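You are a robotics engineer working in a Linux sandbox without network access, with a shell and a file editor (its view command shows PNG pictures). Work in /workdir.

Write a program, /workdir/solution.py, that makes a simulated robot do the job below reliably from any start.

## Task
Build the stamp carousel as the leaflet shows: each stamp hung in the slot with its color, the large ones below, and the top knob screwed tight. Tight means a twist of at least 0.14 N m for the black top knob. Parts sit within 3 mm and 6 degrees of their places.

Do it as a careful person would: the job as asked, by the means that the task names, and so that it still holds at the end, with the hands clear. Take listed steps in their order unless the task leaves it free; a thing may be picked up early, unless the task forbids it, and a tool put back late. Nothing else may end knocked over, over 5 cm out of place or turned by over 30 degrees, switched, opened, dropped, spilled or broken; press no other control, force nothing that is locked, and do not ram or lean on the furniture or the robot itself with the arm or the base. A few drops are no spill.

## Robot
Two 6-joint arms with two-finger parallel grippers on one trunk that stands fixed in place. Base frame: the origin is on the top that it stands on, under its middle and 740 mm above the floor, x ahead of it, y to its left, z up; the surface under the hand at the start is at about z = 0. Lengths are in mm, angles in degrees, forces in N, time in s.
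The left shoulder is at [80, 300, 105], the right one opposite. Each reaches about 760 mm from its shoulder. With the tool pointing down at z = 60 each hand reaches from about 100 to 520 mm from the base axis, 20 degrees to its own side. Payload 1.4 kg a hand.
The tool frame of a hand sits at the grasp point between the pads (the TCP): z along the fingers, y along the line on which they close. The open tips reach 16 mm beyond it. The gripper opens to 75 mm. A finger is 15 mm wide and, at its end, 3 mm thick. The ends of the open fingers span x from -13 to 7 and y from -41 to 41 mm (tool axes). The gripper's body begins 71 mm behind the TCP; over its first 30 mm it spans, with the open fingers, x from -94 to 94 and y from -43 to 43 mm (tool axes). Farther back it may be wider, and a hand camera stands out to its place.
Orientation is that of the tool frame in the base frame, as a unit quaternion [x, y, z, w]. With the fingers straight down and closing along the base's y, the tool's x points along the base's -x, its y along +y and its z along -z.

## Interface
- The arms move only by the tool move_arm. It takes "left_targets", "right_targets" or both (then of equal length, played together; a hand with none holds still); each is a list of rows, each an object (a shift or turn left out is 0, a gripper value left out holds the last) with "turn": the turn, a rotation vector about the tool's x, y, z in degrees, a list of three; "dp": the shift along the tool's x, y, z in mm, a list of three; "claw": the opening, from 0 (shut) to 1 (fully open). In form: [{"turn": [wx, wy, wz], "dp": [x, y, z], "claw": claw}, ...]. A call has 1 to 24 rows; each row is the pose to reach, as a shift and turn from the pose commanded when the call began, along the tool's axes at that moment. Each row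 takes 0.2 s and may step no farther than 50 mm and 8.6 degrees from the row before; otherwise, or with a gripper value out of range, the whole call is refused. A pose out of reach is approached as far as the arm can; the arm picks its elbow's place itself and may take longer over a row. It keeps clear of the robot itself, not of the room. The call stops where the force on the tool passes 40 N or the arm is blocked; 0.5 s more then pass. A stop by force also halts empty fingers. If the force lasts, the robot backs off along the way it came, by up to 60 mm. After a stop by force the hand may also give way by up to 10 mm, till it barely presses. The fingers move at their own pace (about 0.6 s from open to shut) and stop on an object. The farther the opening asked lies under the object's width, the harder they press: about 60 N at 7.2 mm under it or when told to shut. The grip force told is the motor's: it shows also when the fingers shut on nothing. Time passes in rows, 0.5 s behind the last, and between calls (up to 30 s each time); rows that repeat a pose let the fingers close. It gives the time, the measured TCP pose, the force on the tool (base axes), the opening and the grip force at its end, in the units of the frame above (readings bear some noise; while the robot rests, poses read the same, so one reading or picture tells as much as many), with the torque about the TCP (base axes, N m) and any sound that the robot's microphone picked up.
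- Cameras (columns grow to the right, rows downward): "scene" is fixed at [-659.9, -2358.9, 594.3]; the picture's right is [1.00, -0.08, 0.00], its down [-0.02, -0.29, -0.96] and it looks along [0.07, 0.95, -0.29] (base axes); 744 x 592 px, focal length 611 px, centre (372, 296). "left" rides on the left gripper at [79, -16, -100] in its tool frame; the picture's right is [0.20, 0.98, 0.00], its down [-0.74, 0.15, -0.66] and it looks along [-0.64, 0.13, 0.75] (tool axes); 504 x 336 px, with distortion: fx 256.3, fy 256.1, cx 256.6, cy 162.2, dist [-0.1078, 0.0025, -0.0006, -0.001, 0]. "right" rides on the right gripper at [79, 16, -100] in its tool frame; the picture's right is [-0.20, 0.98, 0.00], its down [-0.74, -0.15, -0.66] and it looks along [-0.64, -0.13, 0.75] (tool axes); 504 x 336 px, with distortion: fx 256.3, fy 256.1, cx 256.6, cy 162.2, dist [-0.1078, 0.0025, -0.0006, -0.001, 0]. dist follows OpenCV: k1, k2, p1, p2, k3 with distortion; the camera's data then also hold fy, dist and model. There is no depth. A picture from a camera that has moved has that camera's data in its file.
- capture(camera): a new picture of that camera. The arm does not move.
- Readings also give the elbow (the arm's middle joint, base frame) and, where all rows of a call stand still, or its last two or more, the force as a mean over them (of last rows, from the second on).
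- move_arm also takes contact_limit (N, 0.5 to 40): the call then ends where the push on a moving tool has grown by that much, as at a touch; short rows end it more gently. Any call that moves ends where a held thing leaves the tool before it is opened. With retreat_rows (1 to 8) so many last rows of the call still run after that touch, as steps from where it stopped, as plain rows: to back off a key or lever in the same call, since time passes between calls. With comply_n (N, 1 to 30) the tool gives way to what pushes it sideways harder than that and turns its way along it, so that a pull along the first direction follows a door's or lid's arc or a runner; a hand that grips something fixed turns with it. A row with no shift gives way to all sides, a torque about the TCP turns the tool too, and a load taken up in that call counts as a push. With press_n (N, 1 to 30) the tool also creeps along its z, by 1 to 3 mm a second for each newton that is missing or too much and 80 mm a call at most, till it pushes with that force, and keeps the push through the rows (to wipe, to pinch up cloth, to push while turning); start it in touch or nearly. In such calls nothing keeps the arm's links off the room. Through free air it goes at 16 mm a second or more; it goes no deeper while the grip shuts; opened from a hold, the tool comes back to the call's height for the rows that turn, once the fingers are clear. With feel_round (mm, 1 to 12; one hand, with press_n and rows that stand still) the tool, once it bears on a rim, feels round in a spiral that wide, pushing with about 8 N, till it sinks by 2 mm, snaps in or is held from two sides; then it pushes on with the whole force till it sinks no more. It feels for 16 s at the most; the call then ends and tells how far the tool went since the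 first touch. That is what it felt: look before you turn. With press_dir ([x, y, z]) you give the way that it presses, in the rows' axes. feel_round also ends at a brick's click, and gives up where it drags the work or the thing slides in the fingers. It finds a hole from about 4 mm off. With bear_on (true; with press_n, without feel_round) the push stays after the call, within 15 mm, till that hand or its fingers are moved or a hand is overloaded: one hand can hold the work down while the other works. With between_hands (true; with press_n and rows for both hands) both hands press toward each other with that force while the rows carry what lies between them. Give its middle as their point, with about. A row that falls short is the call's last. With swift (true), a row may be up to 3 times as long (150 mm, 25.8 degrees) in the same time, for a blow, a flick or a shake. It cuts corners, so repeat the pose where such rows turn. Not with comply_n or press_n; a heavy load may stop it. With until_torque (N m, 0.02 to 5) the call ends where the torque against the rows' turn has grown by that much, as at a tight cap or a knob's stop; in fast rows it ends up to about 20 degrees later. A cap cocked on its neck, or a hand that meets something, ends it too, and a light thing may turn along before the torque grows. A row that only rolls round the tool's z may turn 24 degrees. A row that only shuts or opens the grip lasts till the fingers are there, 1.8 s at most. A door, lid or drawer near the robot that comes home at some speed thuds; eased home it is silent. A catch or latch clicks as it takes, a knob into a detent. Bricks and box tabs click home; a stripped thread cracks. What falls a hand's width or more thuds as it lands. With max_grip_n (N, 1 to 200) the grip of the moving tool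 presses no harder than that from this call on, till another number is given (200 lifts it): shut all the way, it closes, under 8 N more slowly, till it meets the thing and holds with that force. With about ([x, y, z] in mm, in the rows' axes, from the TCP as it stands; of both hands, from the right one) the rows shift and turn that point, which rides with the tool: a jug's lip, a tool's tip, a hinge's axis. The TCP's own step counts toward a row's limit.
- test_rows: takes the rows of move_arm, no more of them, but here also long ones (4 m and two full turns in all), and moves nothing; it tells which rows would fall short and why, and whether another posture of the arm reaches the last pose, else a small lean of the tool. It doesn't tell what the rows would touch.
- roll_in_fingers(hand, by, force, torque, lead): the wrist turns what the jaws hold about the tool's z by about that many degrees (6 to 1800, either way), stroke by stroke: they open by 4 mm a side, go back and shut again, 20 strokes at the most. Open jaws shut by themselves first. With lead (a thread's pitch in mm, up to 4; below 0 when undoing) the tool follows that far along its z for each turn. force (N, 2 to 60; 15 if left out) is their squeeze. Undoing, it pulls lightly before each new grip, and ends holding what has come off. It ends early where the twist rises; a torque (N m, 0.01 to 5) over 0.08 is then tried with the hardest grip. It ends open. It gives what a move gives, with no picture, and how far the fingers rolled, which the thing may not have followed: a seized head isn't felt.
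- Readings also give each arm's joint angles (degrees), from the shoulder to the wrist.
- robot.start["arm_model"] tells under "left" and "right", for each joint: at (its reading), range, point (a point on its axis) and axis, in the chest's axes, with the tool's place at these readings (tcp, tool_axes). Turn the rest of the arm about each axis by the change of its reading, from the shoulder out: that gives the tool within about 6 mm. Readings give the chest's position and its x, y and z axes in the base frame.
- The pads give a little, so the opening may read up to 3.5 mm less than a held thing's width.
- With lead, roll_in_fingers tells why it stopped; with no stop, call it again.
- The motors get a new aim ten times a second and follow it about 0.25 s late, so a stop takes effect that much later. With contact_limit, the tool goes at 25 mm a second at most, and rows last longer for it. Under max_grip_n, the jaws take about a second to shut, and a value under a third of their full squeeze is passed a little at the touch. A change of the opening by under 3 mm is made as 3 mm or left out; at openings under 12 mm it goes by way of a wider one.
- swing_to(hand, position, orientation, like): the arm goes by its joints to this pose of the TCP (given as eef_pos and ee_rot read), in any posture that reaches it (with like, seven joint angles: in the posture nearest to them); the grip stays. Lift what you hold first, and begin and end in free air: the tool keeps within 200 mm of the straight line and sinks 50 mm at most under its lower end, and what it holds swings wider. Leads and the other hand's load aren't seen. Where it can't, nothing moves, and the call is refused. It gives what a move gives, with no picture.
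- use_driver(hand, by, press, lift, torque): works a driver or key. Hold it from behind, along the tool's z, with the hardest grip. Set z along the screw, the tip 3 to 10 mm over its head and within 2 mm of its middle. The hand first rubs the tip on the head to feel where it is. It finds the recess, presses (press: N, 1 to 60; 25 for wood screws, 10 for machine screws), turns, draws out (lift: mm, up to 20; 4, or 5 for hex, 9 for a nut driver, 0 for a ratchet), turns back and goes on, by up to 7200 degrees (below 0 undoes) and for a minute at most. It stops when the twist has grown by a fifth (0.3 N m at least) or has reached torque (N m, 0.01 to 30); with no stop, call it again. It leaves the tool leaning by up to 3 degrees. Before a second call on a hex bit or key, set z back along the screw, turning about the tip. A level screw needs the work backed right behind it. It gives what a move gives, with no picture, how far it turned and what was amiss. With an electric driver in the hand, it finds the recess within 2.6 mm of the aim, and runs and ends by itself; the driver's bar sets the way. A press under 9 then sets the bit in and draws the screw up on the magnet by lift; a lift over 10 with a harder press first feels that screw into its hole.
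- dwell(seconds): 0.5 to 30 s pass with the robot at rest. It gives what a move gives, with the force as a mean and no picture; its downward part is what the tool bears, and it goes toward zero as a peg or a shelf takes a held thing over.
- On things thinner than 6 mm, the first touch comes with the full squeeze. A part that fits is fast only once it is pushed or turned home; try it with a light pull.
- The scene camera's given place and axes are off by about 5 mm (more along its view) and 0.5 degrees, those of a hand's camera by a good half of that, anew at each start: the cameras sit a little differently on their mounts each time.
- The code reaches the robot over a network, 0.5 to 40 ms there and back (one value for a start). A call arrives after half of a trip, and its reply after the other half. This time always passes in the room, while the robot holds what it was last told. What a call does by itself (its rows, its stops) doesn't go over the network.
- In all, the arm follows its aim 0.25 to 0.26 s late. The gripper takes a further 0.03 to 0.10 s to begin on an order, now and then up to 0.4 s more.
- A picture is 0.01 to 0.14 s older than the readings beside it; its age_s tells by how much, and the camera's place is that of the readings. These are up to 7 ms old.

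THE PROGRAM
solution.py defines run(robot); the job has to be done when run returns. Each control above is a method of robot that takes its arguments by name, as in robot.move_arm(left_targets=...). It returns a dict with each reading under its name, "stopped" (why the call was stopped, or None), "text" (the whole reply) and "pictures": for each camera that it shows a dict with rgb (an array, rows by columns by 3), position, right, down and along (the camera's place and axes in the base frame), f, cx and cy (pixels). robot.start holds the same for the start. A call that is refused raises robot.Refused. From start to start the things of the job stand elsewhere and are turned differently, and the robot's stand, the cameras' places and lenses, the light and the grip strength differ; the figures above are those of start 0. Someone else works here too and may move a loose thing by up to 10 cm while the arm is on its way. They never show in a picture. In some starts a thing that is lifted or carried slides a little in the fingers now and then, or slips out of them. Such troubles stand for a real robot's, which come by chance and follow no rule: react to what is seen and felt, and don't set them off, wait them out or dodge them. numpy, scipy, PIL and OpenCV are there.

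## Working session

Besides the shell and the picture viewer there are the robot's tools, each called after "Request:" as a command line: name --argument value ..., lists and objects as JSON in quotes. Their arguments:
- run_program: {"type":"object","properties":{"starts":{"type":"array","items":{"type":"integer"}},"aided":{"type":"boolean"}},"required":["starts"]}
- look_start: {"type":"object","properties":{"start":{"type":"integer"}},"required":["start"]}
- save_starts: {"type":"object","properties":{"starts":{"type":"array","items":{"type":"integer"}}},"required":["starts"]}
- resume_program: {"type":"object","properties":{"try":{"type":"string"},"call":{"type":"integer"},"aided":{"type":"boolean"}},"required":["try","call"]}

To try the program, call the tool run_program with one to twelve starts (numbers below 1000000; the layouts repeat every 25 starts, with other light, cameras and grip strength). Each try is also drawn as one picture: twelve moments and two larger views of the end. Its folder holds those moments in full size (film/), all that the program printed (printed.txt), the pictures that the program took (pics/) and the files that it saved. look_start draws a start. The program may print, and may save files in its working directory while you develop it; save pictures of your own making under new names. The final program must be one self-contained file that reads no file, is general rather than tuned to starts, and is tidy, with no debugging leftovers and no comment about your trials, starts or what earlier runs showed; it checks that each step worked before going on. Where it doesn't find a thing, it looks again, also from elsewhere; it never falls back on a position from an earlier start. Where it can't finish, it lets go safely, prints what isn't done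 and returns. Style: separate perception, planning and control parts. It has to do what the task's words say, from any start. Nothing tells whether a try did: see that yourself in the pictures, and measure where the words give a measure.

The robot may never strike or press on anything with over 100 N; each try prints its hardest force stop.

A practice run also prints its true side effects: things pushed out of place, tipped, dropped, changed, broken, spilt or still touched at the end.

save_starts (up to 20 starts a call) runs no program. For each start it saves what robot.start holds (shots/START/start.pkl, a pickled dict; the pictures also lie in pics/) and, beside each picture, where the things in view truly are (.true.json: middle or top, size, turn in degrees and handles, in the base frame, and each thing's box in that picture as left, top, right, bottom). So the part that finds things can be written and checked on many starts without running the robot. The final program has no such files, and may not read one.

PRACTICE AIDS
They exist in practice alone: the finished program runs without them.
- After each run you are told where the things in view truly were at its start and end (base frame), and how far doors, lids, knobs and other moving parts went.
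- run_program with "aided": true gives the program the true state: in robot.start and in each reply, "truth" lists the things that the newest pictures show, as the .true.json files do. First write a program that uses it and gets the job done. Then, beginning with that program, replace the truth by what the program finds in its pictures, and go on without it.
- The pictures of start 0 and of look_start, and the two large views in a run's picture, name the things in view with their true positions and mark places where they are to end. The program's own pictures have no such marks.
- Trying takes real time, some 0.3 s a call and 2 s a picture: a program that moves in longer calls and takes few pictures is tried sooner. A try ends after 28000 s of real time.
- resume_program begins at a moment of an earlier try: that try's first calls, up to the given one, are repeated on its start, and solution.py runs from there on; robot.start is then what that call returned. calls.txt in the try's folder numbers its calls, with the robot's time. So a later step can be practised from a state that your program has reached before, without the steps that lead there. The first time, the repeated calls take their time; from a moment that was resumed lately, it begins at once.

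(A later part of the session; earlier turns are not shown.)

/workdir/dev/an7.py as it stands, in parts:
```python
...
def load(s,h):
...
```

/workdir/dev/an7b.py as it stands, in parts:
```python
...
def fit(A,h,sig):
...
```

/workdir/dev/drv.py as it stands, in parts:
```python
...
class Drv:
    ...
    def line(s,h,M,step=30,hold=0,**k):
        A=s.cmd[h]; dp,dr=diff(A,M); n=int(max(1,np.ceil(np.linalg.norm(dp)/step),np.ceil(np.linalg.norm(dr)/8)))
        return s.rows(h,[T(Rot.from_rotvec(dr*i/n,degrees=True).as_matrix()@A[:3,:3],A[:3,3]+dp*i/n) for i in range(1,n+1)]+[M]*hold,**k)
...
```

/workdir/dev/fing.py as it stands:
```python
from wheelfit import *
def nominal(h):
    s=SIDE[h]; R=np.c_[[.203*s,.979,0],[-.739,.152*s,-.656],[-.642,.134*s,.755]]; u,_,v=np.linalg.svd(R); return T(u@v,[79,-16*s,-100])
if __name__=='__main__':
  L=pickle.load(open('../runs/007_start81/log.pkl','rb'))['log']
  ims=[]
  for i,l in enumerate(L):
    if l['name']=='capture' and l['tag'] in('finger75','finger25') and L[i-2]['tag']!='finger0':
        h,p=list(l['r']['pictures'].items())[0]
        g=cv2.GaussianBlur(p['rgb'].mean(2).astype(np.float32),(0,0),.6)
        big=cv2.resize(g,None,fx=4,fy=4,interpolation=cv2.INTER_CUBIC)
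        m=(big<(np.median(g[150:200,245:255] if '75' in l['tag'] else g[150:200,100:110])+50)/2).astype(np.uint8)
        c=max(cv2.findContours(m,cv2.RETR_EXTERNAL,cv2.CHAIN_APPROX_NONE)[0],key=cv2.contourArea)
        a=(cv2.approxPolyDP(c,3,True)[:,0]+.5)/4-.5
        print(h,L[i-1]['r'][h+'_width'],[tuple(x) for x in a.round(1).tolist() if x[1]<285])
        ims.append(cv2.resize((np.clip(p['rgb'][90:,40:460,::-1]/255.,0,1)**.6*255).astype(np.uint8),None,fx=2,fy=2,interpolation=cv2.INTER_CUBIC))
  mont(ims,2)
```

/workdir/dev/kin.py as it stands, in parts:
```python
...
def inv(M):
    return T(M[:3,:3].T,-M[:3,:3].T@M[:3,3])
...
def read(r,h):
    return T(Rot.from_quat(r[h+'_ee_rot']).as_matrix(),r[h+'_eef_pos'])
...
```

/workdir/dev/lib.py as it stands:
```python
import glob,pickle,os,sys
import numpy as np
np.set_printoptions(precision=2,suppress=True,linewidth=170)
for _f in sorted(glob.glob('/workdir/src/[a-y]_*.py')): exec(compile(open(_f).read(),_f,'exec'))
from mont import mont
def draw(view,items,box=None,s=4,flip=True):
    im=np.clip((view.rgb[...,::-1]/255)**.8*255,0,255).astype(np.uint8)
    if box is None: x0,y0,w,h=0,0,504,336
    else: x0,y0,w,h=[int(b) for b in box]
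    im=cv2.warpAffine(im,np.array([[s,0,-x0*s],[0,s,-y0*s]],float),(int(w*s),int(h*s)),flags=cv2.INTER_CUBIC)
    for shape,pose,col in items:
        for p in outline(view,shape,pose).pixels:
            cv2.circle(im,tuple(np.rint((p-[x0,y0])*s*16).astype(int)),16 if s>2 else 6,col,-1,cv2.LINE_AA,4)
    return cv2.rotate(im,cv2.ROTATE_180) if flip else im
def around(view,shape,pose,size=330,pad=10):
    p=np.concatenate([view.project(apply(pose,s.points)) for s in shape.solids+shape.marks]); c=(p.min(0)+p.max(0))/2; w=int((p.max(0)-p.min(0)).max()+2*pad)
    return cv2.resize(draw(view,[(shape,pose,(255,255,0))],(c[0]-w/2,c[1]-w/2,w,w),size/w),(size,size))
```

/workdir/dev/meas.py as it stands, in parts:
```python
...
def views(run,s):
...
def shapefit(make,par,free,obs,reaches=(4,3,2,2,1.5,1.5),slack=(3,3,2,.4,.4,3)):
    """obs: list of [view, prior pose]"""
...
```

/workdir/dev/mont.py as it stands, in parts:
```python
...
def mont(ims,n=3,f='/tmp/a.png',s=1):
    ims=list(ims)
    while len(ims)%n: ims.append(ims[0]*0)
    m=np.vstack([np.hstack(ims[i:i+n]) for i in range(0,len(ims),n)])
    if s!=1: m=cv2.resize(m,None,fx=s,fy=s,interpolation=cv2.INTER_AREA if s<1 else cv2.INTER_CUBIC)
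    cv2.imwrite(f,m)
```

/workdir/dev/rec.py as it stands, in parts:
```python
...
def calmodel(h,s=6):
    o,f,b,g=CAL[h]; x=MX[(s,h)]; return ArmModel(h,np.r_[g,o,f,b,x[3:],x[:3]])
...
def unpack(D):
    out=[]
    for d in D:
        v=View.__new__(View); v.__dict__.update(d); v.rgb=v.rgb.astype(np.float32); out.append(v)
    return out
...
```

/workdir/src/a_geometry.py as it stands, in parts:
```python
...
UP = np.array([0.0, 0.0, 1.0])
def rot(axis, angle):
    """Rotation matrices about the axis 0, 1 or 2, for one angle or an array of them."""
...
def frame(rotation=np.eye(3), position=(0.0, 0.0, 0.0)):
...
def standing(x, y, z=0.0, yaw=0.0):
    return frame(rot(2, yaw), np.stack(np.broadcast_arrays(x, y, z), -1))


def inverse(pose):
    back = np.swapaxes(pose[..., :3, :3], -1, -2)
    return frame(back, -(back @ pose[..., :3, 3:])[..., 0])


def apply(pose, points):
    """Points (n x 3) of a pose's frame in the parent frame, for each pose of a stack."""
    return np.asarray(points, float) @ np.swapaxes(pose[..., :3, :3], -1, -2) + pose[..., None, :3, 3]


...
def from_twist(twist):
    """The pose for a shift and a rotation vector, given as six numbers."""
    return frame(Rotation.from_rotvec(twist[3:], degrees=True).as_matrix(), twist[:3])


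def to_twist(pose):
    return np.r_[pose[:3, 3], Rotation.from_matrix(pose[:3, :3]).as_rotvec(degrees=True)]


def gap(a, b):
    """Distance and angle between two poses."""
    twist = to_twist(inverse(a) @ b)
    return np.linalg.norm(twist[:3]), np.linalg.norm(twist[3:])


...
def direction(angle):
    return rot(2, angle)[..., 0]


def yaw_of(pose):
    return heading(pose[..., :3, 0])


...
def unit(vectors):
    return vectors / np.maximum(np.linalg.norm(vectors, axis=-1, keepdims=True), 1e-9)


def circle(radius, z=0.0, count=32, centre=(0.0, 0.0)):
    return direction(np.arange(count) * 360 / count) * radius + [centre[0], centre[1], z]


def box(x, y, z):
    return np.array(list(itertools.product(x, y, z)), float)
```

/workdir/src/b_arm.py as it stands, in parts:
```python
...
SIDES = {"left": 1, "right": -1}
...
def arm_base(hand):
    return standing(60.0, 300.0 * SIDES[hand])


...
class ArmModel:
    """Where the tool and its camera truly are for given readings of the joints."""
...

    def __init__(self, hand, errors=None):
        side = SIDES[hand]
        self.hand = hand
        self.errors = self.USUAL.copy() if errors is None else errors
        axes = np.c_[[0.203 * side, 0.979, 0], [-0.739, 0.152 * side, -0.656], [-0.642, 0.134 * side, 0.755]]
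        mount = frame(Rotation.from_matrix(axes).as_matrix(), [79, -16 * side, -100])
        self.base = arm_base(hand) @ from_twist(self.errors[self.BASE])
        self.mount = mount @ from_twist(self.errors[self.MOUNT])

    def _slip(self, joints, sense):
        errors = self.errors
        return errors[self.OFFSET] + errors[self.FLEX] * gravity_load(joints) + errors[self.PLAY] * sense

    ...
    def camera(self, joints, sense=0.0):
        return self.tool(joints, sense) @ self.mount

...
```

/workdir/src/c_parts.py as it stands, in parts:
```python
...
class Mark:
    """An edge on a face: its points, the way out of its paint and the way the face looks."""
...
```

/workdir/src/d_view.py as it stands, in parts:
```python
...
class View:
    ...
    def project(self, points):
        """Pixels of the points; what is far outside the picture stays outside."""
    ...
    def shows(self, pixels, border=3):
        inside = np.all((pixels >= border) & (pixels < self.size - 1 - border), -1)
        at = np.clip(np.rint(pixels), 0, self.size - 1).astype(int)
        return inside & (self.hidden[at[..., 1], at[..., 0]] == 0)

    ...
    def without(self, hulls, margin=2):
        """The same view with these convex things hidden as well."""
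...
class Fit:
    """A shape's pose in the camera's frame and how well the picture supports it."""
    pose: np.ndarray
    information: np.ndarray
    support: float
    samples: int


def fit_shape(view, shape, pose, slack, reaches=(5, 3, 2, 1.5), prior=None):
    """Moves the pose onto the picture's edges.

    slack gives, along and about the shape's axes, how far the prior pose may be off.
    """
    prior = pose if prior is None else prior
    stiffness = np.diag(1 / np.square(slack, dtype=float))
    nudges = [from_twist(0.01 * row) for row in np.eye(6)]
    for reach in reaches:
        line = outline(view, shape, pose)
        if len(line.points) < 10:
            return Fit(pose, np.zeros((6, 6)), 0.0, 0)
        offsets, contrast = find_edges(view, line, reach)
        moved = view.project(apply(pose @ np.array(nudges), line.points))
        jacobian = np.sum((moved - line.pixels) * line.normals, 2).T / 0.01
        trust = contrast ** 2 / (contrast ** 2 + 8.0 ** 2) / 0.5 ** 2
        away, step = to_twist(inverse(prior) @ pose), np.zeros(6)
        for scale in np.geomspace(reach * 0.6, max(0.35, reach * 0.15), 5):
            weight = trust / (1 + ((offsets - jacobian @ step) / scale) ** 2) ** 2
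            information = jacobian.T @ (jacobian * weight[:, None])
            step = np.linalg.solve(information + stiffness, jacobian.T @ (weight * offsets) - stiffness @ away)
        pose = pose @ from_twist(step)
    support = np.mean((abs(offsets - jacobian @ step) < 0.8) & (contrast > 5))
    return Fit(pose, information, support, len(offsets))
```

Request:
run_program --starts '[6]' --aided true

```text
start 6: the program ran to its end; ended at 190 s after 131 calls; force stops 0; side effects: none; picture: runs/009_start6/film.png
truly, at the start (base frame, mm): long wooden sleeve middle [389.0, -147.0, 33.0], turned -24.0 degrees; large stamp wheel middle [454.0, 260.0, 15.0], turned -80.0 degrees; large red stamp middle [286.0, 144.0, 32.0], turned 24.0 degrees; large blue stamp middle [277.0, 347.0, 32.0], turned 88.0 degrees; large purple stamp middle [188.0, 199.0, 32.0], turned 134.0 degrees; large green stamp middle [417.0, 412.0, 32.0], turned 13.0 degrees; large pink stamp middle [180.0, 258.0, 32.0], turned 84.0 degrees; large orange stamp middle [215.0, 81.0, 32.0], turned -63.0 degrees; short wooden sleeve middle [460.0, 92.0, 23.0], turned 71.0 degrees; small stamp wheel middle [454.0, -294.0, 15.0], turned -5.0 degrees; small black stamp middle [226.0, -165.0, 29.0], turned 141.0 degrees; small orange stamp middle [486.0, -47.0, 29.0], turned -144.0 degrees; small green stamp middle [140.0, -298.0, 29.0], turned -172.0 degrees; small red stamp middle [279.0, -108.0, 29.0], turned 112.0 degrees; small blue stamp middle [159.0, -49.0, 29.0], turned -54.0 degrees; small yellow stamp middle [340.0, -104.0, 29.0], turned -54.0 degrees
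truly, at the end (base frame, mm): long wooden sleeve middle [389.0, -147.0, 33.0], turned -24.0 degrees; large stamp wheel middle [454.0, 260.0, 15.0], turned -80.0 degrees; large red stamp middle [286.0, 144.0, 32.0], turned 24.0 degrees; large blue stamp middle [277.0, 347.0, 32.0], turned 88.0 degrees; large purple stamp middle [188.0, 199.0, 32.0], turned 134.0 degrees; large green stamp middle [417.0, 412.0, 32.0], turned 13.0 degrees; large pink stamp middle [180.0, 258.0, 32.0], turned 84.0 degrees; large orange stamp middle [215.0, 81.0, 32.0], turned -63.0 degrees; short wooden sleeve middle [460.0, 92.0, 23.0], turned 71.0 degrees; small stamp wheel middle [454.0, -294.0, 15.0], turned -5.0 degrees; small black stamp middle [226.0, -165.0, 29.0], turned 141.0 degrees; small orange stamp middle [486.0, -47.0, 29.0], turned -144.0 degrees; small green stamp middle [140.0, -298.0, 29.0], turned -172.0 degrees; small red stamp middle [279.0, -108.0, 29.0], turned 112.0 degrees; small blue stamp middle [159.0, -49.0, 29.0], turned -54.0 degrees; small yellow stamp middle [340.0, -104.0, 29.0], turned -54.0 degrees
skip foot -10 30 240
[ 1.81 -1.46 -0.14  0.44] [ 1.39 -0.84  5.1   1.18] [ 0.02 -0.36 -0.13 -0.69 -0.08 -0.15]
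[ 0.14 -1.62  0.84  0.25] [ 0.33 -0.86 -2.1   0.31] [-0.06  0.3  -0.02  0.03 -0.12 -0.08]
[-0.17  0.44 -0.59  0.32] [-0.26 -2.4   0.73  0.41] [-0.16  0.16 -0.22 -0.21  0.09 -0.  ]
[ 2.15 -2.91  2.23  0.38] [ 0.31 -0.07  2.16  0.47] [ 0.08 -0.12 -0.13 -0.14  0.24  0.12]
[ 1.67 -1.72  0.79  0.15] [2.1  1.57 0.81 0.38] [ 0.22 -0.07  0.02 -0.17 -0.05  0.07]
[-0.08 -0.89  1.28  0.26] [ 0.62 -0.68 -0.39  0.2 ] [-0.03  0.03  0.14 -0.3  -0.14 -0.09]
[ 0.45 -0.67  0.46  0.3 ] [ 0.86 -2.2   3.84  0.85] [-0.05  0.09 -0.59 -0.31  0.07  0.03]
[ 0.85  0.35 -1.95  0.48] [ 0.26 -1.14  0.54  0.23] [-0.05  0.05 -0.06 -0.21  0.03 -0.04]
[ 2.5  -0.79  0.65  0.45] [ 2.95 -1.33 -0.76  0.18] [ 0.07  0.74 -0.74  0.12 -0.07  0.08]
[ 2.33 -1.76  1.29  0.5 ] [ 1.12 -1.95  3.45  0.6 ] [-0.08  0.29 -0.83 -0.03 -0.13 -0.19]
```

```bash
cd /workdir/dev; cat > t5.py <<'E'
from rec import *
D=pickle.load(open('../runs/009_start6/log.pkl','rb'))['D']['ramp']
im=np.full((900,1500,3),255,np.uint8)
for j in range(6):
    ox,oy=500*(j%3),450*(j//3)
    c=D[:,j]-D[0,j]; q=D[:,6+j]-D[0,j]
    P=np.c_[c-c.mean(),-(q-q.mean())]*100+[ox+250,oy+225]
    for g in range(-2,3): cv2.line(im,(ox,oy+225+100*g),(ox+490,oy+225+100*g),(220,220,220)); cv2.line(im,(ox+250+100*g,oy),(ox+250+100*g,oy+440),(220,220,220))
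    cv2.polylines(im,[P.astype(np.int32)],False,(0,0,0))
    for i,p in enumerate(P): cv2.circle(im,tuple(p.astype(int)),3,(255,0,0) if i<17 else (0,0,255) if i<47 else (0,160,0),-1)
cv2.imwrite('/tmp/a.png',im)
print((D[:,:6]-D[:,6:])[[5,8,9,10,11,12,13,14,15,16,40,41,42,43,44,45,46,55,56,57,58]])
E
python t5.py
```

```text
[[ 0.34  1.15 -1.26  1.42  0.92  0.69]
 [ 0.57  1.23 -1.51  1.49  1.14  0.49]
 [ 0.6   1.29 -1.61  1.55  1.22  0.51]
 [ 0.46  1.11 -1.42  1.39  1.11  0.69]
 [ 0.42  1.27 -1.56  1.41  1.1   0.72]
 [ 0.49  1.37 -1.66  1.51  1.13  0.82]
 [ 0.58  1.47 -1.76  1.61  1.23  0.91]
 [ 0.58  1.14 -1.22  1.27  1.31  0.71]
 [ 0.7   1.18 -1.31  1.16  1.41  0.61]
 [ 0.78  1.26 -1.36  1.22  1.51  0.7 ]
 [-0.62 -1.32  0.87 -1.36 -1.19 -0.69]
 [-0.62 -1.36  0.89 -1.42 -1.2  -0.7 ]
 [-0.66 -1.47  1.02 -1.49 -1.31 -0.71]
 [-0.63 -1.57  1.12 -1.59 -1.29 -0.71]
 [-0.62 -1.57  1.05 -1.45 -1.29 -0.5 ]
 [-0.7  -1.67  1.16 -1.54 -1.4  -0.59]
 [-0.59 -1.73  1.25 -1.57 -1.4  -0.69]
 [ 0.68  0.59 -0.96  0.79  1.12  1.1 ]
 [ 0.83  0.86 -1.15  1.02  1.48  0.89]
 [ 0.73  1.17 -1.44  1.34  1.6   0.79]
 [ 0.62  1.16 -1.31  1.18  1.31  0.79]]
```

View /tmp/a.png

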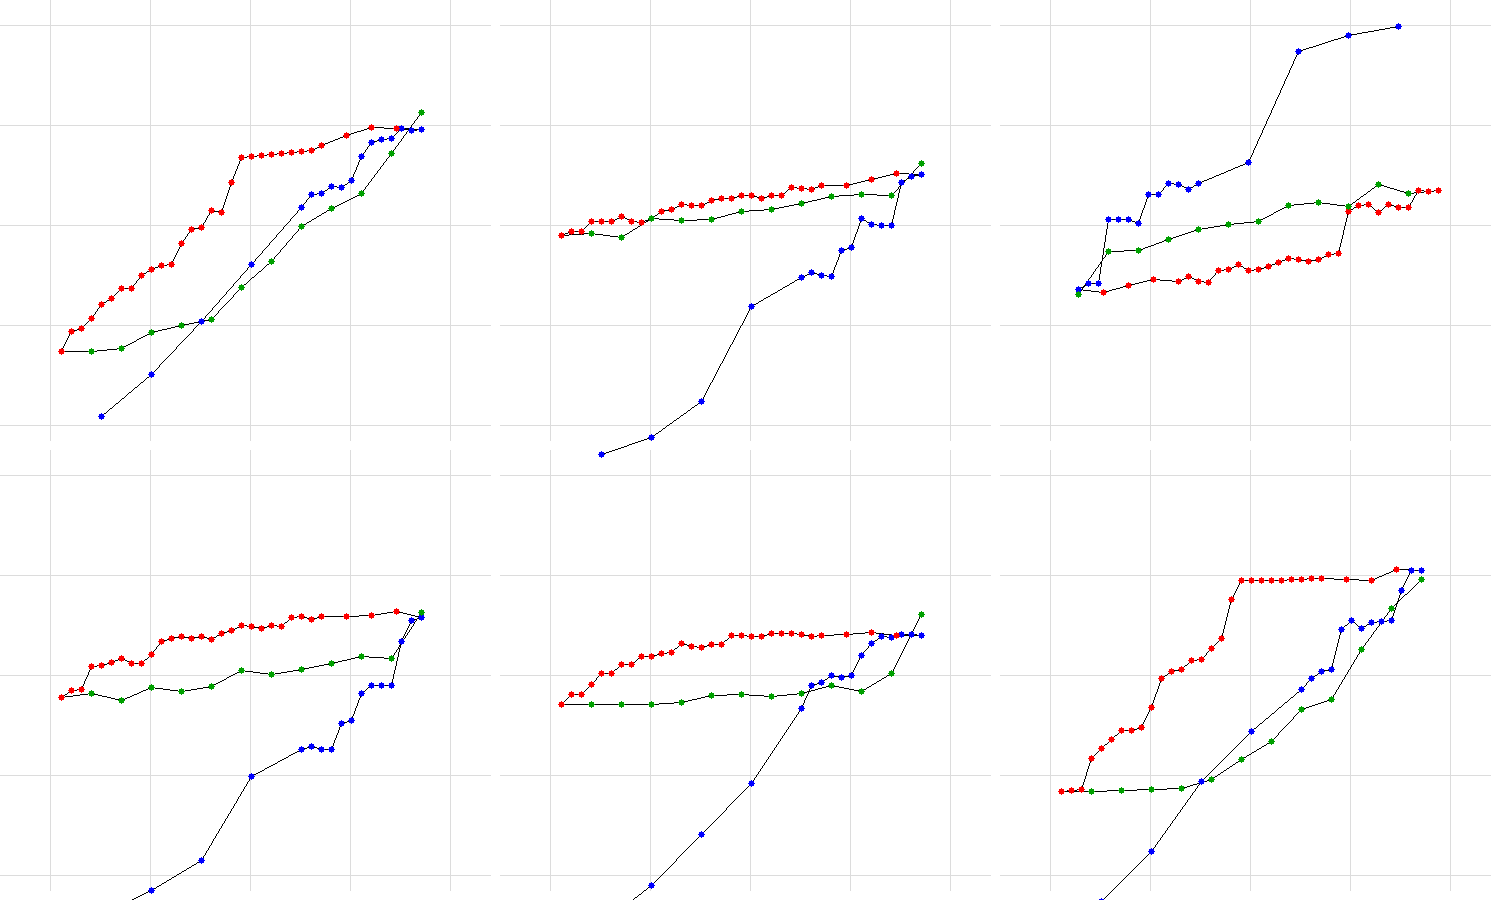

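```bash
cd /workdir/dev; cat > t6.py <<'E'
from rec import *
V=unpack(pickle.load(open('../runs/008_start6/log.pkl','rb'))['V']+pickle.load(open('../runs/009_start6/log.pkl','rb'))['V'])
def crop(v,P,r,size=250):
    c=apply(inverse(v.pose),[P])[0]; u=v.project(c); w=2*r*256/c[2]
    return cv2.resize(draw(v,[],(u[0]-w/2,u[1]-w/2,w,w),size/w),(size,size))
if __name__=='__main__':
    ims=[crop(v,[353,-307,15],28) for v in V if v.tag=='knob']+[crop(v,[104,68,4],25) for v in V if v.tag=='collar'][1:]
    Fv=[v for v in V if v.tag=='foot']; print(len(Fv))
    ims+=[crop(v,[341,-12,200],22) for v in Fv[4:9]+Fv[-1:]]
    ims+=[crop(v,[341,-12,10],75) for v in Fv[:3]+Fv[9:12]]
    ims+=[crop(v,[226,-165,29],38) for v in V if v.tag=='sblack']+[crop(v,[460,92,30],32) for v in V if v.tag=='ssleeve']
    mont(ims,6)
E
python t6.py
```

```text
17
```

View /tmp/a.png

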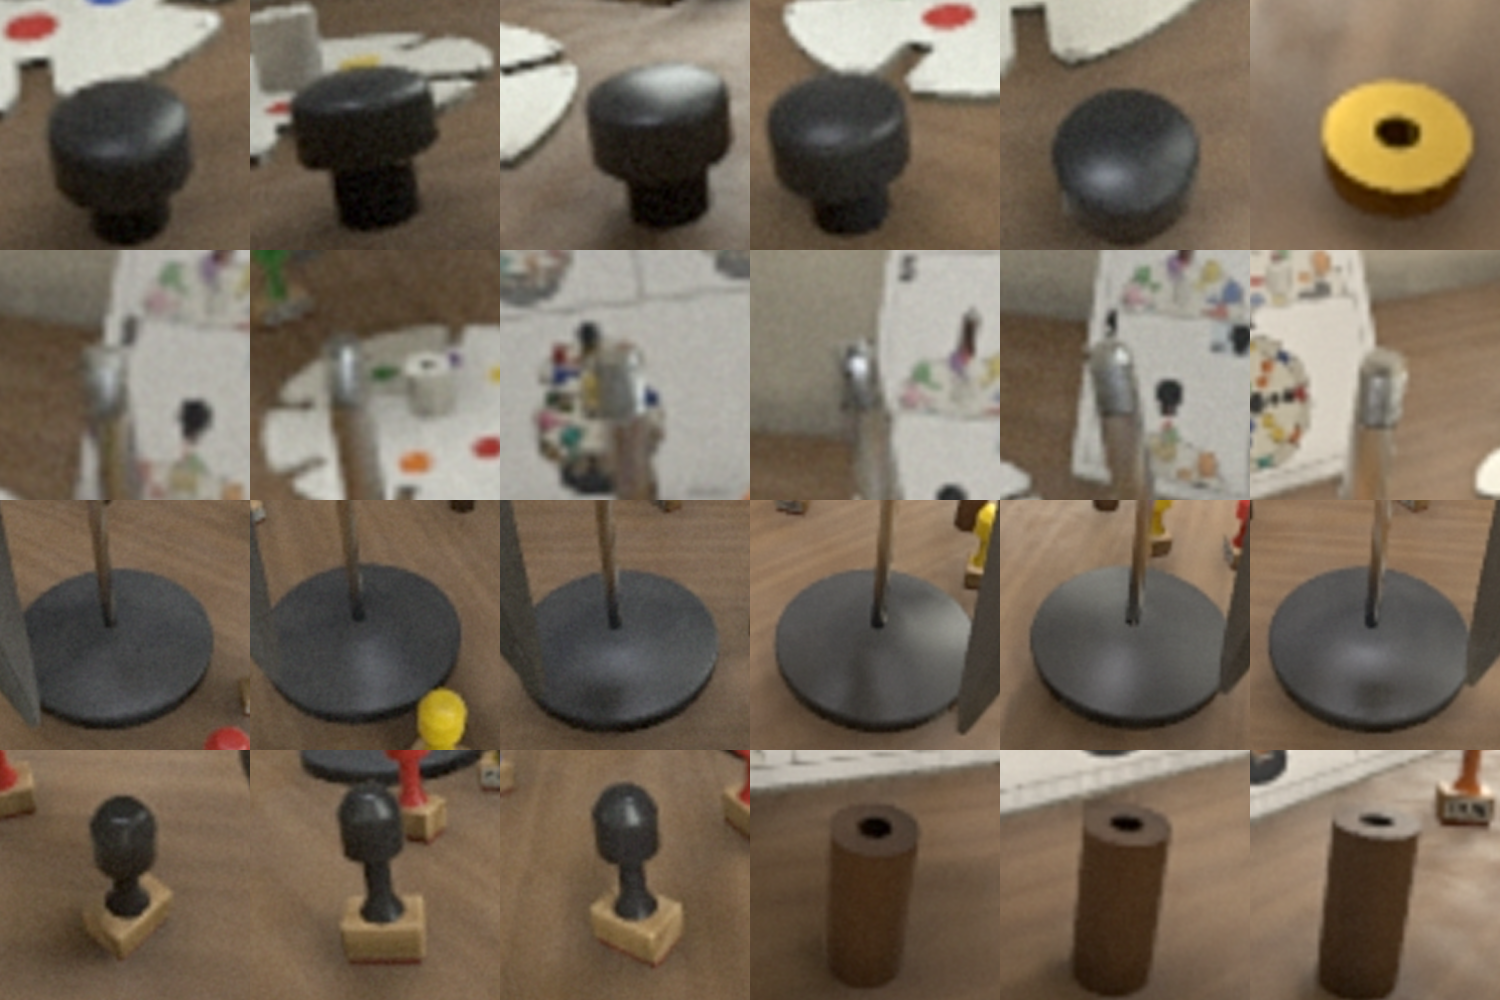

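```bash
cd /workdir/dev; cat > t7.py <<'E'
from meas import shapefit,stamp,views
from t6 import *
import meas
Solid,Shape,turned,ring=meas.Solid,meas.Shape,meas.turned,meas.ring
ims=[]
def do(make,par,free,obs,n=3,**k):
    par,poses=shapefit(make,par,free,obs,**k); ims.extend([around(v,make(**par),p,250) for (v,_),p in zip(obs,poses)][:n]); return par,poses
def ob(tag,W): return [(v,inverse(v.pose)@W) for v in V if v.tag==tag]
print('knob'); do(lambda sr,sz,hr,hz,tr,top:Shape([turned('k',(sr,0),(sr,sz)),turned('k',(hr,sz),(hr,hz),(tr,top))]),dict(sr=8,sz=15,hr=15,hz=27,tr=11,top=30),['sr','sz','hr','hz','tr'],ob('knob',standing(353,-307)))
print('small stamp'); obs=ob('sblack',standing(226,-165,0,141))
for s in (6,31,56,81): obs+=[(v,inverse(v.pose)@standing(279,-108,0,112)) for v in views(f'007_start{s}',s) if v.tag=='pre' and v.h=='right']
do(stamp,dict(bl=12.5,bw=9,bh=13,fr=6.5,fz=18,nr=4,hz=39,hr=10,hz2=52,tr=6,top=58),['bl','bw','bh','fr','fz','nr','hz','hr','hz2','tr'],obs)
print('foot'); obs=ob('foot',standing(341,-12)); obs=obs[:3]+obs[9:12]
do(lambda r,h,r2,h2,pr:Shape([turned('f',(r,0),(r,h),(r2,h2),count=64),turned('p',(pr,h2+8),(pr,120))]),dict(r=60,h=8,r2=11,h2=12,pr=4),['r','h','pr'],obs,n=6,slack=(3,3,1,.3,.3,1))
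print('sleeve'); do(lambda r,h,b:Shape([turned('f',(r,0),(r,h))],[ring('b',b,h)]),dict(r=11,h=45,b=4.5),['r','b'],ob('ssleeve',standing(460,92)),n=2)
print('lsleeve'); do(lambda r,h,b:Shape([turned('f',(r,0),(r,h))],[ring('b',b,h)]),dict(r=11,h=65,b=4.5),['r','b'],ob('lsleeve',standing(389,-147)),n=2)
print('collar'); do(lambda r,h,b:Shape([turned('f',(r,0),(r,h))],[ring('b',b,h),ring('t',r,h,32)]),dict(r=14,h=8,b=4.5),['h','b'],ob('collar',standing(104,68)),n=2)
def wheel(n):
    def make(R,zt,rd,dd,sw,sb,hr,b):
        marks=[ring('bore',b,30),ring('hub',hr,30,24)]
        for k in range(n):
            A=rot(2,-360/n*k); marks.append(ring('dot',dd,zt,16,(A@[rd,0,0])[:2]))
            a=np.linspace(9,360/n-9,12); P=[direction(a)*R+[0,0,zt]]; O=[direction(a)]
            for s in (-1,1): P.append(np.array([[r,s*sw,zt] for r in np.linspace(sb+5,R-7,5)])); O.append(np.tile([0,-s,0.],(5,1)))
            P.append(np.array([[sb,y,zt] for y in (-1.5,0,1.5)])); O.append(np.tile([1.,0,0],(3,1)))
            P=np.concatenate(P)@A.T; O=np.concatenate(O)@A.T; marks.append(meas.Mark(P,O,unit(UP+0*O),'plate'))
        return Shape([turned('',(hr,zt),(hr,29.9))],marks)
    return make
obs=ob('swheel',standing(454,-294,0,-5))
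for s in (6,31,81): obs+=[(v,inverse(v.pose)@standing(454,-294,0,-5)) for v in views(f'007_start{s}',s) if v.tag=='wheel' and v.h=='right']
print('swheel'); do(wheel(6),dict(R=70,zt=4,rd=33,dd=7,sw=4.9,sb=50,hr=11,b=4.5),['rd','dd','sw','sb','hr','b','zt'],obs,n=6,reaches=(6,5,4,3,2,2,1.5,1.5))
mont(ims,6)
E
sed -i 's/; print(.moved.,np.array(\[to_twist(inverse(pr)@p) for (v,pr),p in zip(obs,poses)\])\[:6\])/; print("moved",np.mean([to_twist(inverse(pr)@p) for (v,pr),p in zip(obs,poses)],0))/' meas.py; python t7.py
```

```text
knob
sr=8.56(0.12) sz=14.88(0.23) hr=15.12(0.11) hz=26.90(0.27) tr=10.20(0.57)
support [0.43 0.51 0.45 0.41 0.37]
moved [-0.1   0.15  0.91 -0.01  0.01  0.02]
small stamp
bl=12.29(0.07) bw=8.13(0.10) bh=13.48(0.17) fr=7.31(0.05) fz=20.23(0.66) nr=4.10(0.08) hz=37.45(0.20) hr=9.58(0.06) hz2=50.52(0.22) tr=4.19(0.22)
support [0.82 0.71 0.94 0.76 0.71 0.84 0.26]
moved [-1.96 -0.92 -0.48 -0.17  0.37  2.8 ]
foot
r=60.07(0.20) h=2.82(0.41) pr=3.75(0.05)
support [0.64 0.5  0.74 0.75 0.4  0.74]
moved [-2.97  1.7  -0.26  0.23  1.    0.04]
sleeve
r=10.75(0.05) b=4.08(0.08)
support [0.92 0.95 0.88]
moved [-0.46  0.86 -0.8  -0.   -0.08 -0.55]
lsleeve
r=10.77(0.05) b=4.17(0.09)
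support [0.74 0.98 0.97]
moved [ 1.16 -2.03 -0.2  -0.36 -0.59 -0.  ]
collar
h=0.58(0.20) b=4.38(0.10)
support [0.13 0.98]
moved [-1.56  1.12  4.45 -0.02 -0.03 -0.52]
swheel
rd=29.44(0.02) dd=8.22(0.01) sw=4.90(0.02) sb=47.01(0.03) hr=12.00(0.03) b=4.06(0.03) zt=4.17(0.05)
support [0.97 0.99 0.98 0.98 0.97 0.98 0.98 0.97 0.97 0.98 0.99 0.98 0.98 0.98 0.99]
moved [-1.61 -1.72 -1.28 -0.2   0.16  2.6 ]
```

View /tmp/a.png

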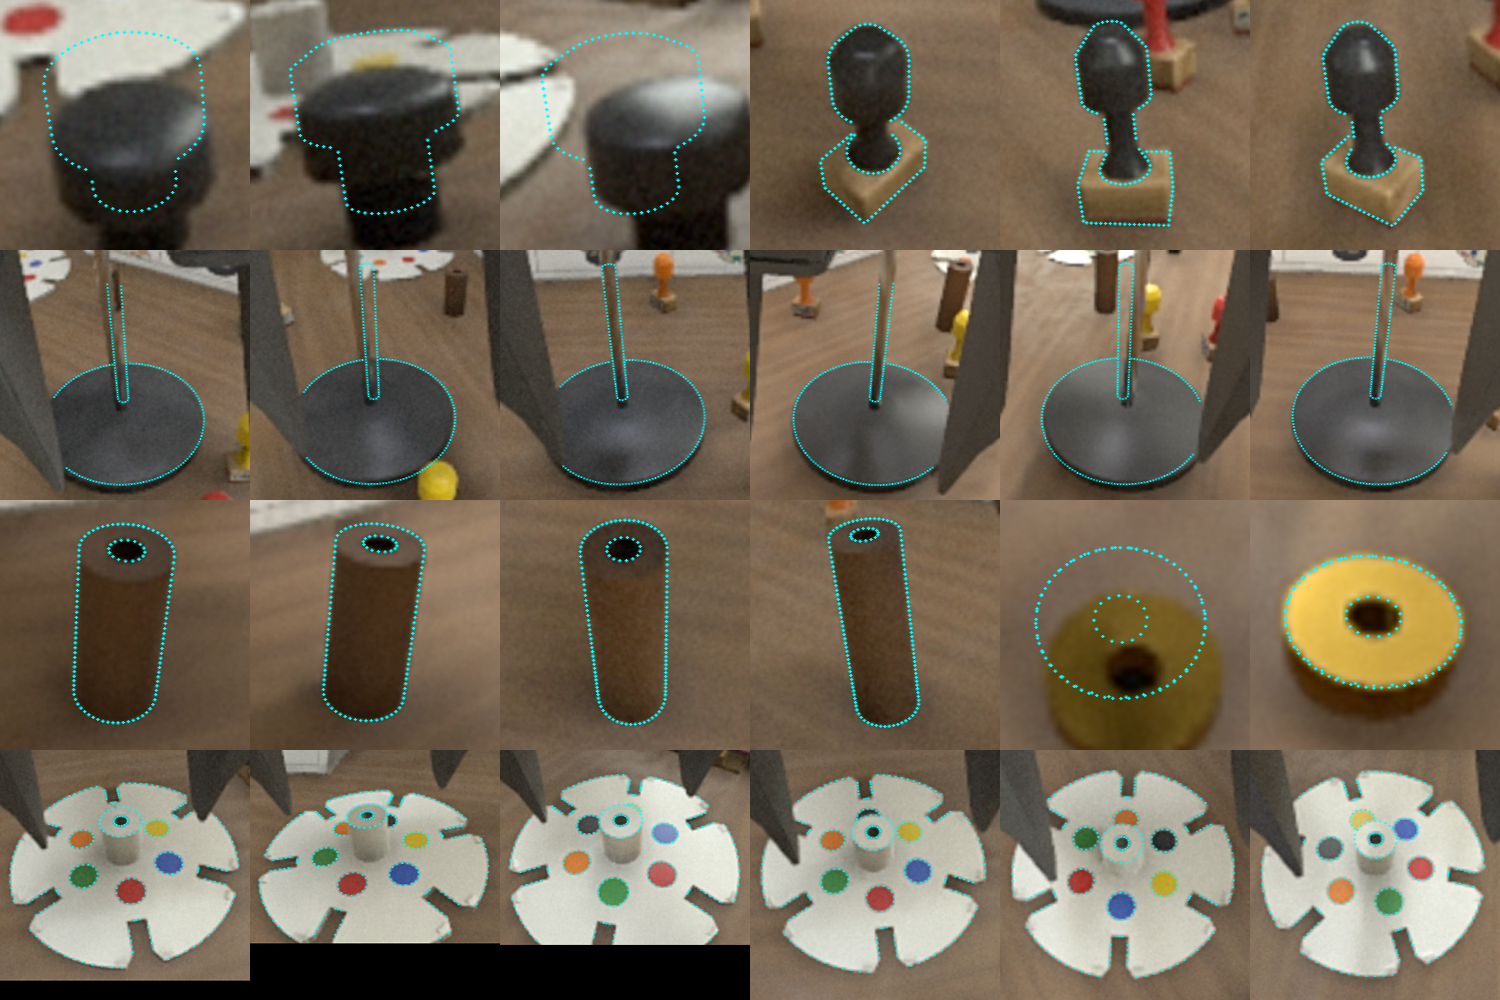

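```bash
cd /workdir; python - <<'E'
import re
p='src/a_geometry.py'; s=open(p).read()
s=s.replace('''    """The pose for a shift and a rotation vector, given as six numbers."""
    return frame(Rotation.from_rotvec(twist[3:], degrees=True).as_matrix(), twist[:3])''','''    """The pose for a shift and a rotation vector, given as six numbers."""
    return frame(Rotation.from_rotvec(twist[..., 3:], degrees=True).as_matrix(), twist[..., :3])''')
s=s.replace('''    return np.r_[pose[:3, 3], Rotation.from_matrix(pose[:3, :3]).as_rotvec(degrees=True)]''','''    return np.concatenate([pose[..., :3, 3], Rotation.from_matrix(pose[..., :3, :3]).as_rotvec(degrees=True)], -1)''')
s=s.replace('''    twist = to_twist(inverse(a) @ b)
    steps = np.outer(shares, twist)
    return a @ frame(Rotation.from_rotvec(steps[:, 3:], degrees=True).as_matrix(), steps[:, :3])''','''    return a @ from_twist(np.outer(shares, to_twist(inverse(a) @ b)))''')
open(p,'w').write(s)
p='src/d_view.py'; s=open(p).read()
s=s.replace('''    """A shape's pose in the camera's frame and how well the picture supports it."""
    pose: np.ndarray
    information: np.ndarray
''','''    """A shape's pose in the camera's frame and how well the picture supports it.

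    pull is the twist by which the picture alone would move the pose on.
    """
    pose: np.ndarray
    information: np.ndarray
    pull: np.ndarray
''')
s=s.replace("Fit(pose, np.zeros((6, 6)), 0.0, 0)","Fit(pose, np.zeros((6, 6)), np.zeros(6), 0.0, 0)")
s=s.replace("    return Fit(pose, information, support, len(offsets))","    pull = np.linalg.solve(information + 0.01 * np.eye(6), jacobian.T @ (weight * (offsets - jacobian @ step)))\n    return Fit(pose, information, pull, support, len(offsets))")
s=s.replace("    nudges = [from_twist(0.01 * row) for row in np.eye(6)]\n","    nudges = from_twist(0.01 * np.eye(6))\n").replace("pose @ np.array(nudges)","pose @ nudges")
open(p,'w').write(s)
E
cat > src/e_map.py <<'E'


# ======================================================================================
# Perception: one map of the table and the errors of both arms, from all that was seen
# ======================================================================================

class Place:
    """Where a part stood upright for a while: its x, y and yaw are refined as it is seen."""

    def __init__(self, pose, height=0.0):
        self.values = np.r_[pose[:2, 3], yaw_of(pose)]
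        self.height = height

    @property
    def pose(self):
        return standing(*self.values[:2], self.height, self.values[2])


class Sighting:
    """A fit in one picture: of a part at a place or, with no place, of the hand's own fingers."""

    FLOOR = np.diag(np.square([0.3, 0.3, 0.3, 0.12, 0.12, 0.12]))

    def __init__(self, view, fit, place):
        self.hand, self.joints, self.sense = view.hand, view.joints, view.sense
        self.back, self.pull, self.place = inverse(fit.pose), fit.pull, place
        spread = np.linalg.inv(0.25 * fit.information + 1e-4 * np.eye(6)) + self.FLOOR
        self.scale = np.linalg.inv(np.linalg.cholesky(spread))


class Map:
    def __init__(self):
        self.models = {hand: ArmModel(hand) for hand in SIDES}
        self.sightings = []
        self.spread = np.diag(np.tile(ArmModel.SPREAD, 2) ** 2)

    @staticmethod
    def _misses(model, sightings, nudge=np.zeros(3)):
        """How far each sighting lies from the map, in units of its own uncertainty."""
        cameras = model.camera(np.array([s.joints for s in sightings]), np.array([s.sense for s in sightings]))
        places = np.array([np.r_[s.place.values + nudge, s.place.height] if s.place else np.zeros(4)
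                           for s in sightings])
        seen = inverse(cameras) @ standing(*places[:, [0, 1, 3, 2]].T)
        seen[[s.place is None for s in sightings]] = inverse(model.mount)
        twists = to_twist(np.array([s.back for s in sightings]) @ seen) - [s.pull for s in sightings]
        return np.einsum("nij,nj->ni", [s.scale for s in sightings], twists)

    def adjust(self, tolerances=(3,)):
        """Refines places and arm models; sightings far beyond the tolerance count for little."""
        places = list(dict.fromkeys(s.place for s in self.sightings if s.place))
        count = len(ArmModel.USUAL)
        column = {place: 2 * count + 3 * index for index, place in enumerate(places)}
        firmness = np.r_[np.tile(ArmModel.SPREAD, 2) ** -2.0, np.full(3 * len(places), 1e-4)]
        for tolerance in tolerances:
            normal, moment = np.diag(firmness), np.zeros(len(firmness))
            for first, (hand, model) in zip((0, count), self.models.items()):
                moment[first:first + count] = (ArmModel.USUAL - model.errors) / ArmModel.SPREAD ** 2
                sightings = [s for s in self.sightings if s.hand == hand]
                if not sightings:
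                    continue
                misses = self._misses(model, sightings)
                nudged = [self._misses(ArmModel(hand, model.errors + row), sightings) for row in 0.001 * np.eye(count)]
                nudged += [self._misses(model, sightings, row) for row in 0.001 * np.eye(3)]
                slopes = np.moveaxis(nudged - misses, 0, -1) / 0.001
                for sighting, miss, slope in zip(sightings, misses, slopes):
                    used = np.r_[first:first + count, column.get(sighting.place, 0) + np.arange(3 * bool(sighting.place))]
                    slope = slope[:, :len(used)]
                    weight = 1 / (1 + miss @ miss / tolerance ** 2)
                    normal[np.ix_(used, used)] += weight * slope.T @ slope
                    moment[used] -= weight * slope.T @ miss
            self.spread = np.linalg.inv(normal)
            step = self.spread @ moment
            for first, model in zip((0, count), self.models.values()):
                model.revise(model.errors + step[first:first + count])
            for place in places:
                place.values = place.values + step[column[place]:column[place] + 3]
E
python - <<'E'
p='/workdir/src/b_arm.py'; s=open(p).read()
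old=s[s.index("    def __init__(self, hand, errors=None):"):s.index("    def _slip(")]
new='''    def __init__(self, hand, errors=USUAL):
        self.hand = hand
        self.revise(errors)

    def revise(self, errors):
        side = SIDES[self.hand]
        axes = np.c_[[0.203 * side, 0.979, 0], [-0.739, 0.152 * side, -0.656], [-0.642, 0.134 * side, 0.755]]
        mount = frame(Rotation.from_matrix(axes).as_matrix(), [79, -16 * side, -100])
        self.errors = errors
        self.base = arm_base(self.hand) @ from_twist(errors[self.BASE])
        self.mount = mount @ from_twist(errors[self.MOUNT])

'''
s=s.replace(old,new); open(p,'w').write(s)
E
cd dev; cat > t8.py <<'E'
from t6 import *
import meas,time
for v in V: v.hand=v.h
def stamp(bl,bw,bh,fr,fz,nr,hz,hr,hz2,tr,top):
    return Shape([Solid(box((-bl,bl),(-bw,bw),(0,bh)),'block'),turned('handle',(fr,bh),(nr,fz)),turned('handle',(nr,fz),(nr,hz)),turned('handle',(hr,hz),(hr,hz2),(hr*.78,hz2*.3+top*.7),(tr,top))])
def wheel(n):
    def make(R,zt,rd,dd,sw,sb,hr,b):
        marks=[ring('bore',b,30),ring('hub',hr,30,24)]
        for k in range(n):
            A=rot(2,-360/n*k); marks.append(ring('dot',dd,zt,16,(A@[rd,0,0])[:2]))
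            a=np.linspace(9,360/n-9,12); P=[direction(a)*R+[0,0,zt]]; O=[direction(a)]
            for s in (-1,1): P.append(np.array([[r,s*sw,zt] for r in np.linspace(sb+5,R-7,5)])); O.append(np.tile([0,-s,0.],(5,1)))
            P.append(np.array([[sb,y,zt] for y in (-1.5,0,1.5)])); O.append(np.tile([1.,0,0],(3,1)))
            P=np.concatenate(P)@A.T; O=np.concatenate(O)@A.T; marks.append(Mark(P,O,unit(UP+0*O),'plate'))
        return Shape([turned('',(hr,zt),(hr,29.9))],marks)
    return make
MK=dict(ls=stamp,ss=stamp,lw=wheel(8),sw=wheel(6),
 knob=lambda sr,sz,hr,hz,tr,top:Shape([turned('k',(sr,0),(sr,sz)),turned('k',(hr,sz),(hr,hz),(tr,top))]),
 foot=lambda r,h,r2,h2:Shape([turned('f',(r,0),(r,h),(r2,h2),count=64)]),
 s1=lambda r,h,b:Shape([turned('f',(r,0),(r,h))],[ring('b',b,h)]),s2=lambda r,h,b:Shape([turned('f',(r,0),(r,h))],[ring('b',b,h)]),
 collar=lambda r,h,b:Shape([turned('f',(r,0),(r,h))],[ring('b',b,h),ring('t',r,h,32)]))
PAR=dict(ls=dict(bl=19,bw=10.6,bh=15.1,fr=7.2,fz=20,nr=4,hz=44.6,hr=11.4,hz2=57,tr=5,top=64),ss=dict(bl=12.5,bw=8.3,bh=13.5,fr=7.3,fz=20,nr=4,hz=37.5,hr=9.6,hz2=50.5,tr=4.2,top=58),
 lw=dict(R=87.5,zt=4.2,rd=47.1,dd=8.2,sw=4.9,sb=64.6,hr=12,b=4.1),sw=dict(R=70,zt=4.2,rd=29.5,dd=8.2,sw=4.9,sb=47,hr=12,b=4.1),knob=dict(sr=8,sz=15,hr=15,hz=27,tr=11,top=30),
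 foot=dict(r=60,h=8,r2=50,h2=10),s1=dict(r=11,h=65,b=4.2),s2=dict(r=11,h=45,b=4.2),collar=dict(r=14,h=8,b=4.2))
T=dict(V[0].truth); 
for v in V: T.update(v.truth)
parts={}
for k,t in T.items():
    kind='lw' if k=='large stamp wheel' else 'sw' if k=='small stamp wheel' else 'ls' if k.startswith('large') else 'ss' if k.startswith('small') else 's1' if k.startswith('long') else 's2' if k.startswith('short') else None
    if kind: parts[k]=(kind,Place(standing(*t['centre'][:2],0,t['yaw'])))
parts['knob']=('knob',Place(standing(347,-311))); parts['foot']=('foot',Place(standing(338,-11))); parts['collar']=('collar',Place(standing(98,72)))
P0={k:p.values.copy() for k,(_,p) in parts.items()}
M=Map()
for h in SIDES: M.models[h].revise(calmodel(h).errors)
def sight(reaches,slack,show=False):
    M.sightings=[]; obs={}
    for h in SIDES:
        v=[v for v in V if v.h==h][0]; M.sightings.append(Sighting(v,Fit(inverse(calmodel(h).mount),np.diag([30,30,30,300,300,300.]),np.zeros(6),1,1),None))
    for v in V:
        C=M.models[v.h].camera(v.joints,v.sense)
        for k,(kind,pl) in parts.items():
            P=inverse(C)@pl.pose
            if not 60<P[2,3]<330 or not v.shows(v.project(apply(P,[[0,0,10]])))[0]: continue
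            others=[apply(inverse(C)@p2.pose,s.points) for k2,(kd,p2) in parts.items() if k2!=k and kd not in('lw','sw','foot') and np.linalg.norm((inverse(C)@p2.pose)[:3,3])<np.linalg.norm(P[:3,3]) for s in MK[kd](**PAR[kd]).solids]
            w=v.without(others); f=fit_shape(w,MK[kind](**PAR[kind]),P,slack,reaches)
            if f.support>.6 and f.samples>30: M.sightings.append(Sighting(v,f,pl)); obs.setdefault(kind,[]).append((w,P))
    return obs
if __name__=='__main__':
  for reaches,slack in [((10,7,5,3,2),(6,6,3,.7,.7,4))]*2+[((4,3,2,1.5),(2,2,2,.5,.5,2))]*2:
    t=time.time(); obs=sight(reaches,slack); t1=time.time(); M.adjust((30,10,3,3)); print(len(M.sightings),{k:len(o) for k,o in obs.items()},t1-t,time.time()-t1)
  for h in SIDES:
    print(M.models[h].errors.reshape(5,6)); m=M._misses(M.models[h],[s for s in M.sightings if s.hand==h]); print(np.percentile(np.linalg.norm(m,axis=1),[25,50,75,90]))
  for k,(_,p) in parts.items(): print(k,p.values,p.values-P0[k])
  pickle.dump(({h:M.models[h].errors for h in SIDES},{k:p.values for k,(_,p) in parts.items()}),open('cal6.pkl','wb'))
E
python t8.py
```

```text
119 {'s1': 15, 'sw': 11, 'knob': 4, 'ss': 49, 's2': 8, 'foot': 13, 'ls': 15, 'collar': 2} 1.492370843887329 0.26427173614501953
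129 {'s1': 15, 'sw': 11, 'knob': 8, 'ss': 50, 'foot': 14, 's2': 8, 'ls': 17, 'collar': 4} 1.4886772632598877 0.2759888172149658
130 {'s1': 15, 'sw': 11, 'knob': 8, 'ss': 51, 'foot': 14, 's2': 8, 'ls': 17, 'collar': 4} 1.2402217388153076 0.27068591117858887
131 {'s1': 15, 'sw': 11, 'knob': 8, 'ss': 52, 'foot': 14, 's2': 8, 'ls': 17, 'collar': 4} 1.1997675895690918 0.2704191207885742
[[-8.14  2.16  3.47  0.47 -0.32 -0.  ]
 [-0.63  0.38 -0.85 -3.93  1.6  -0.45]
 [ 0.    0.01  0.03  0.47  0.84  0.  ]
 [-0.19 -0.04  0.06 -0.07 -0.25 -0.1 ]
 [-0.13  2.44 -2.21 -0.22  0.23  0.28]]
[1.05 1.38 2.07 3.18]
[[ 8.14 -2.16 -4.16  0.16 -2.05 -0.  ]
 [-0.87  2.08 -1.07  2.86  1.65  2.27]
 [ 0.    0.    0.03  0.34  1.03  0.  ]
 [-0.24 -0.05  0.03 -0.16 -0.12 -0.13]
 [-0.42 -0.11 -4.34 -0.03  0.22  0.11]]
[1.05 1.88 2.33 3.45]
long wooden sleeve [ 389.31 -156.59  -28.29] [ 0.31 -9.59 -4.29]
large stamp wheel [454. 260. -80.] [0. 0. 0.]
large red stamp [293.05 138.31  22.52] [ 7.05 -5.69 -1.48]
large blue stamp [277. 347.  88.] [0. 0. 0.]
large purple stamp [196.05 195.76 132.93] [ 8.05 -3.24 -1.07]
large green stamp [417. 412.  13.] [0. 0. 0.]
large pink stamp [180. 258.  84.] [0. 0. 0.]
large orange stamp [219.78  75.98 -63.09] [ 4.78 -5.02 -0.09]
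short wooden sleeve [466.27  81.85  68.44] [  6.27 -10.15  -2.56]
small stamp wheel [ 450.38 -305.42   -5.81] [ -3.62 -11.42  -0.81]
small black stamp [ 225.92 -169.47  137.09] [-0.08 -4.47 -3.91]
small orange stamp [ 489.08  -58.87 -146.11] [  3.08 -11.87  -2.11]
small green stamp [ 140. -298. -172.] [0. 0. 0.]
small red stamp [ 279.87 -114.6   110.75] [ 0.87 -6.6  -1.25]
small blue stamp [160.94 -52.44 -54.08] [ 1.94 -3.44 -0.08]
small yellow stamp [ 341.87 -111.77  -56.61] [ 1.87 -7.77 -2.61]
large yellow stamp [ 214.  419. -128.] [0. 0. 0.]
large teal stamp [ 152.  417. -136.] [0. 0. 0.]
knob [ 337.71 -312.04  -11.19] [ -9.29  -1.04 -11.19]
foot [338.2  -17.62  -4.36] [ 0.2  -6.62 -4.36]
collar [101.43  70.45   0.56] [ 3.43 -1.55  0.56]
```

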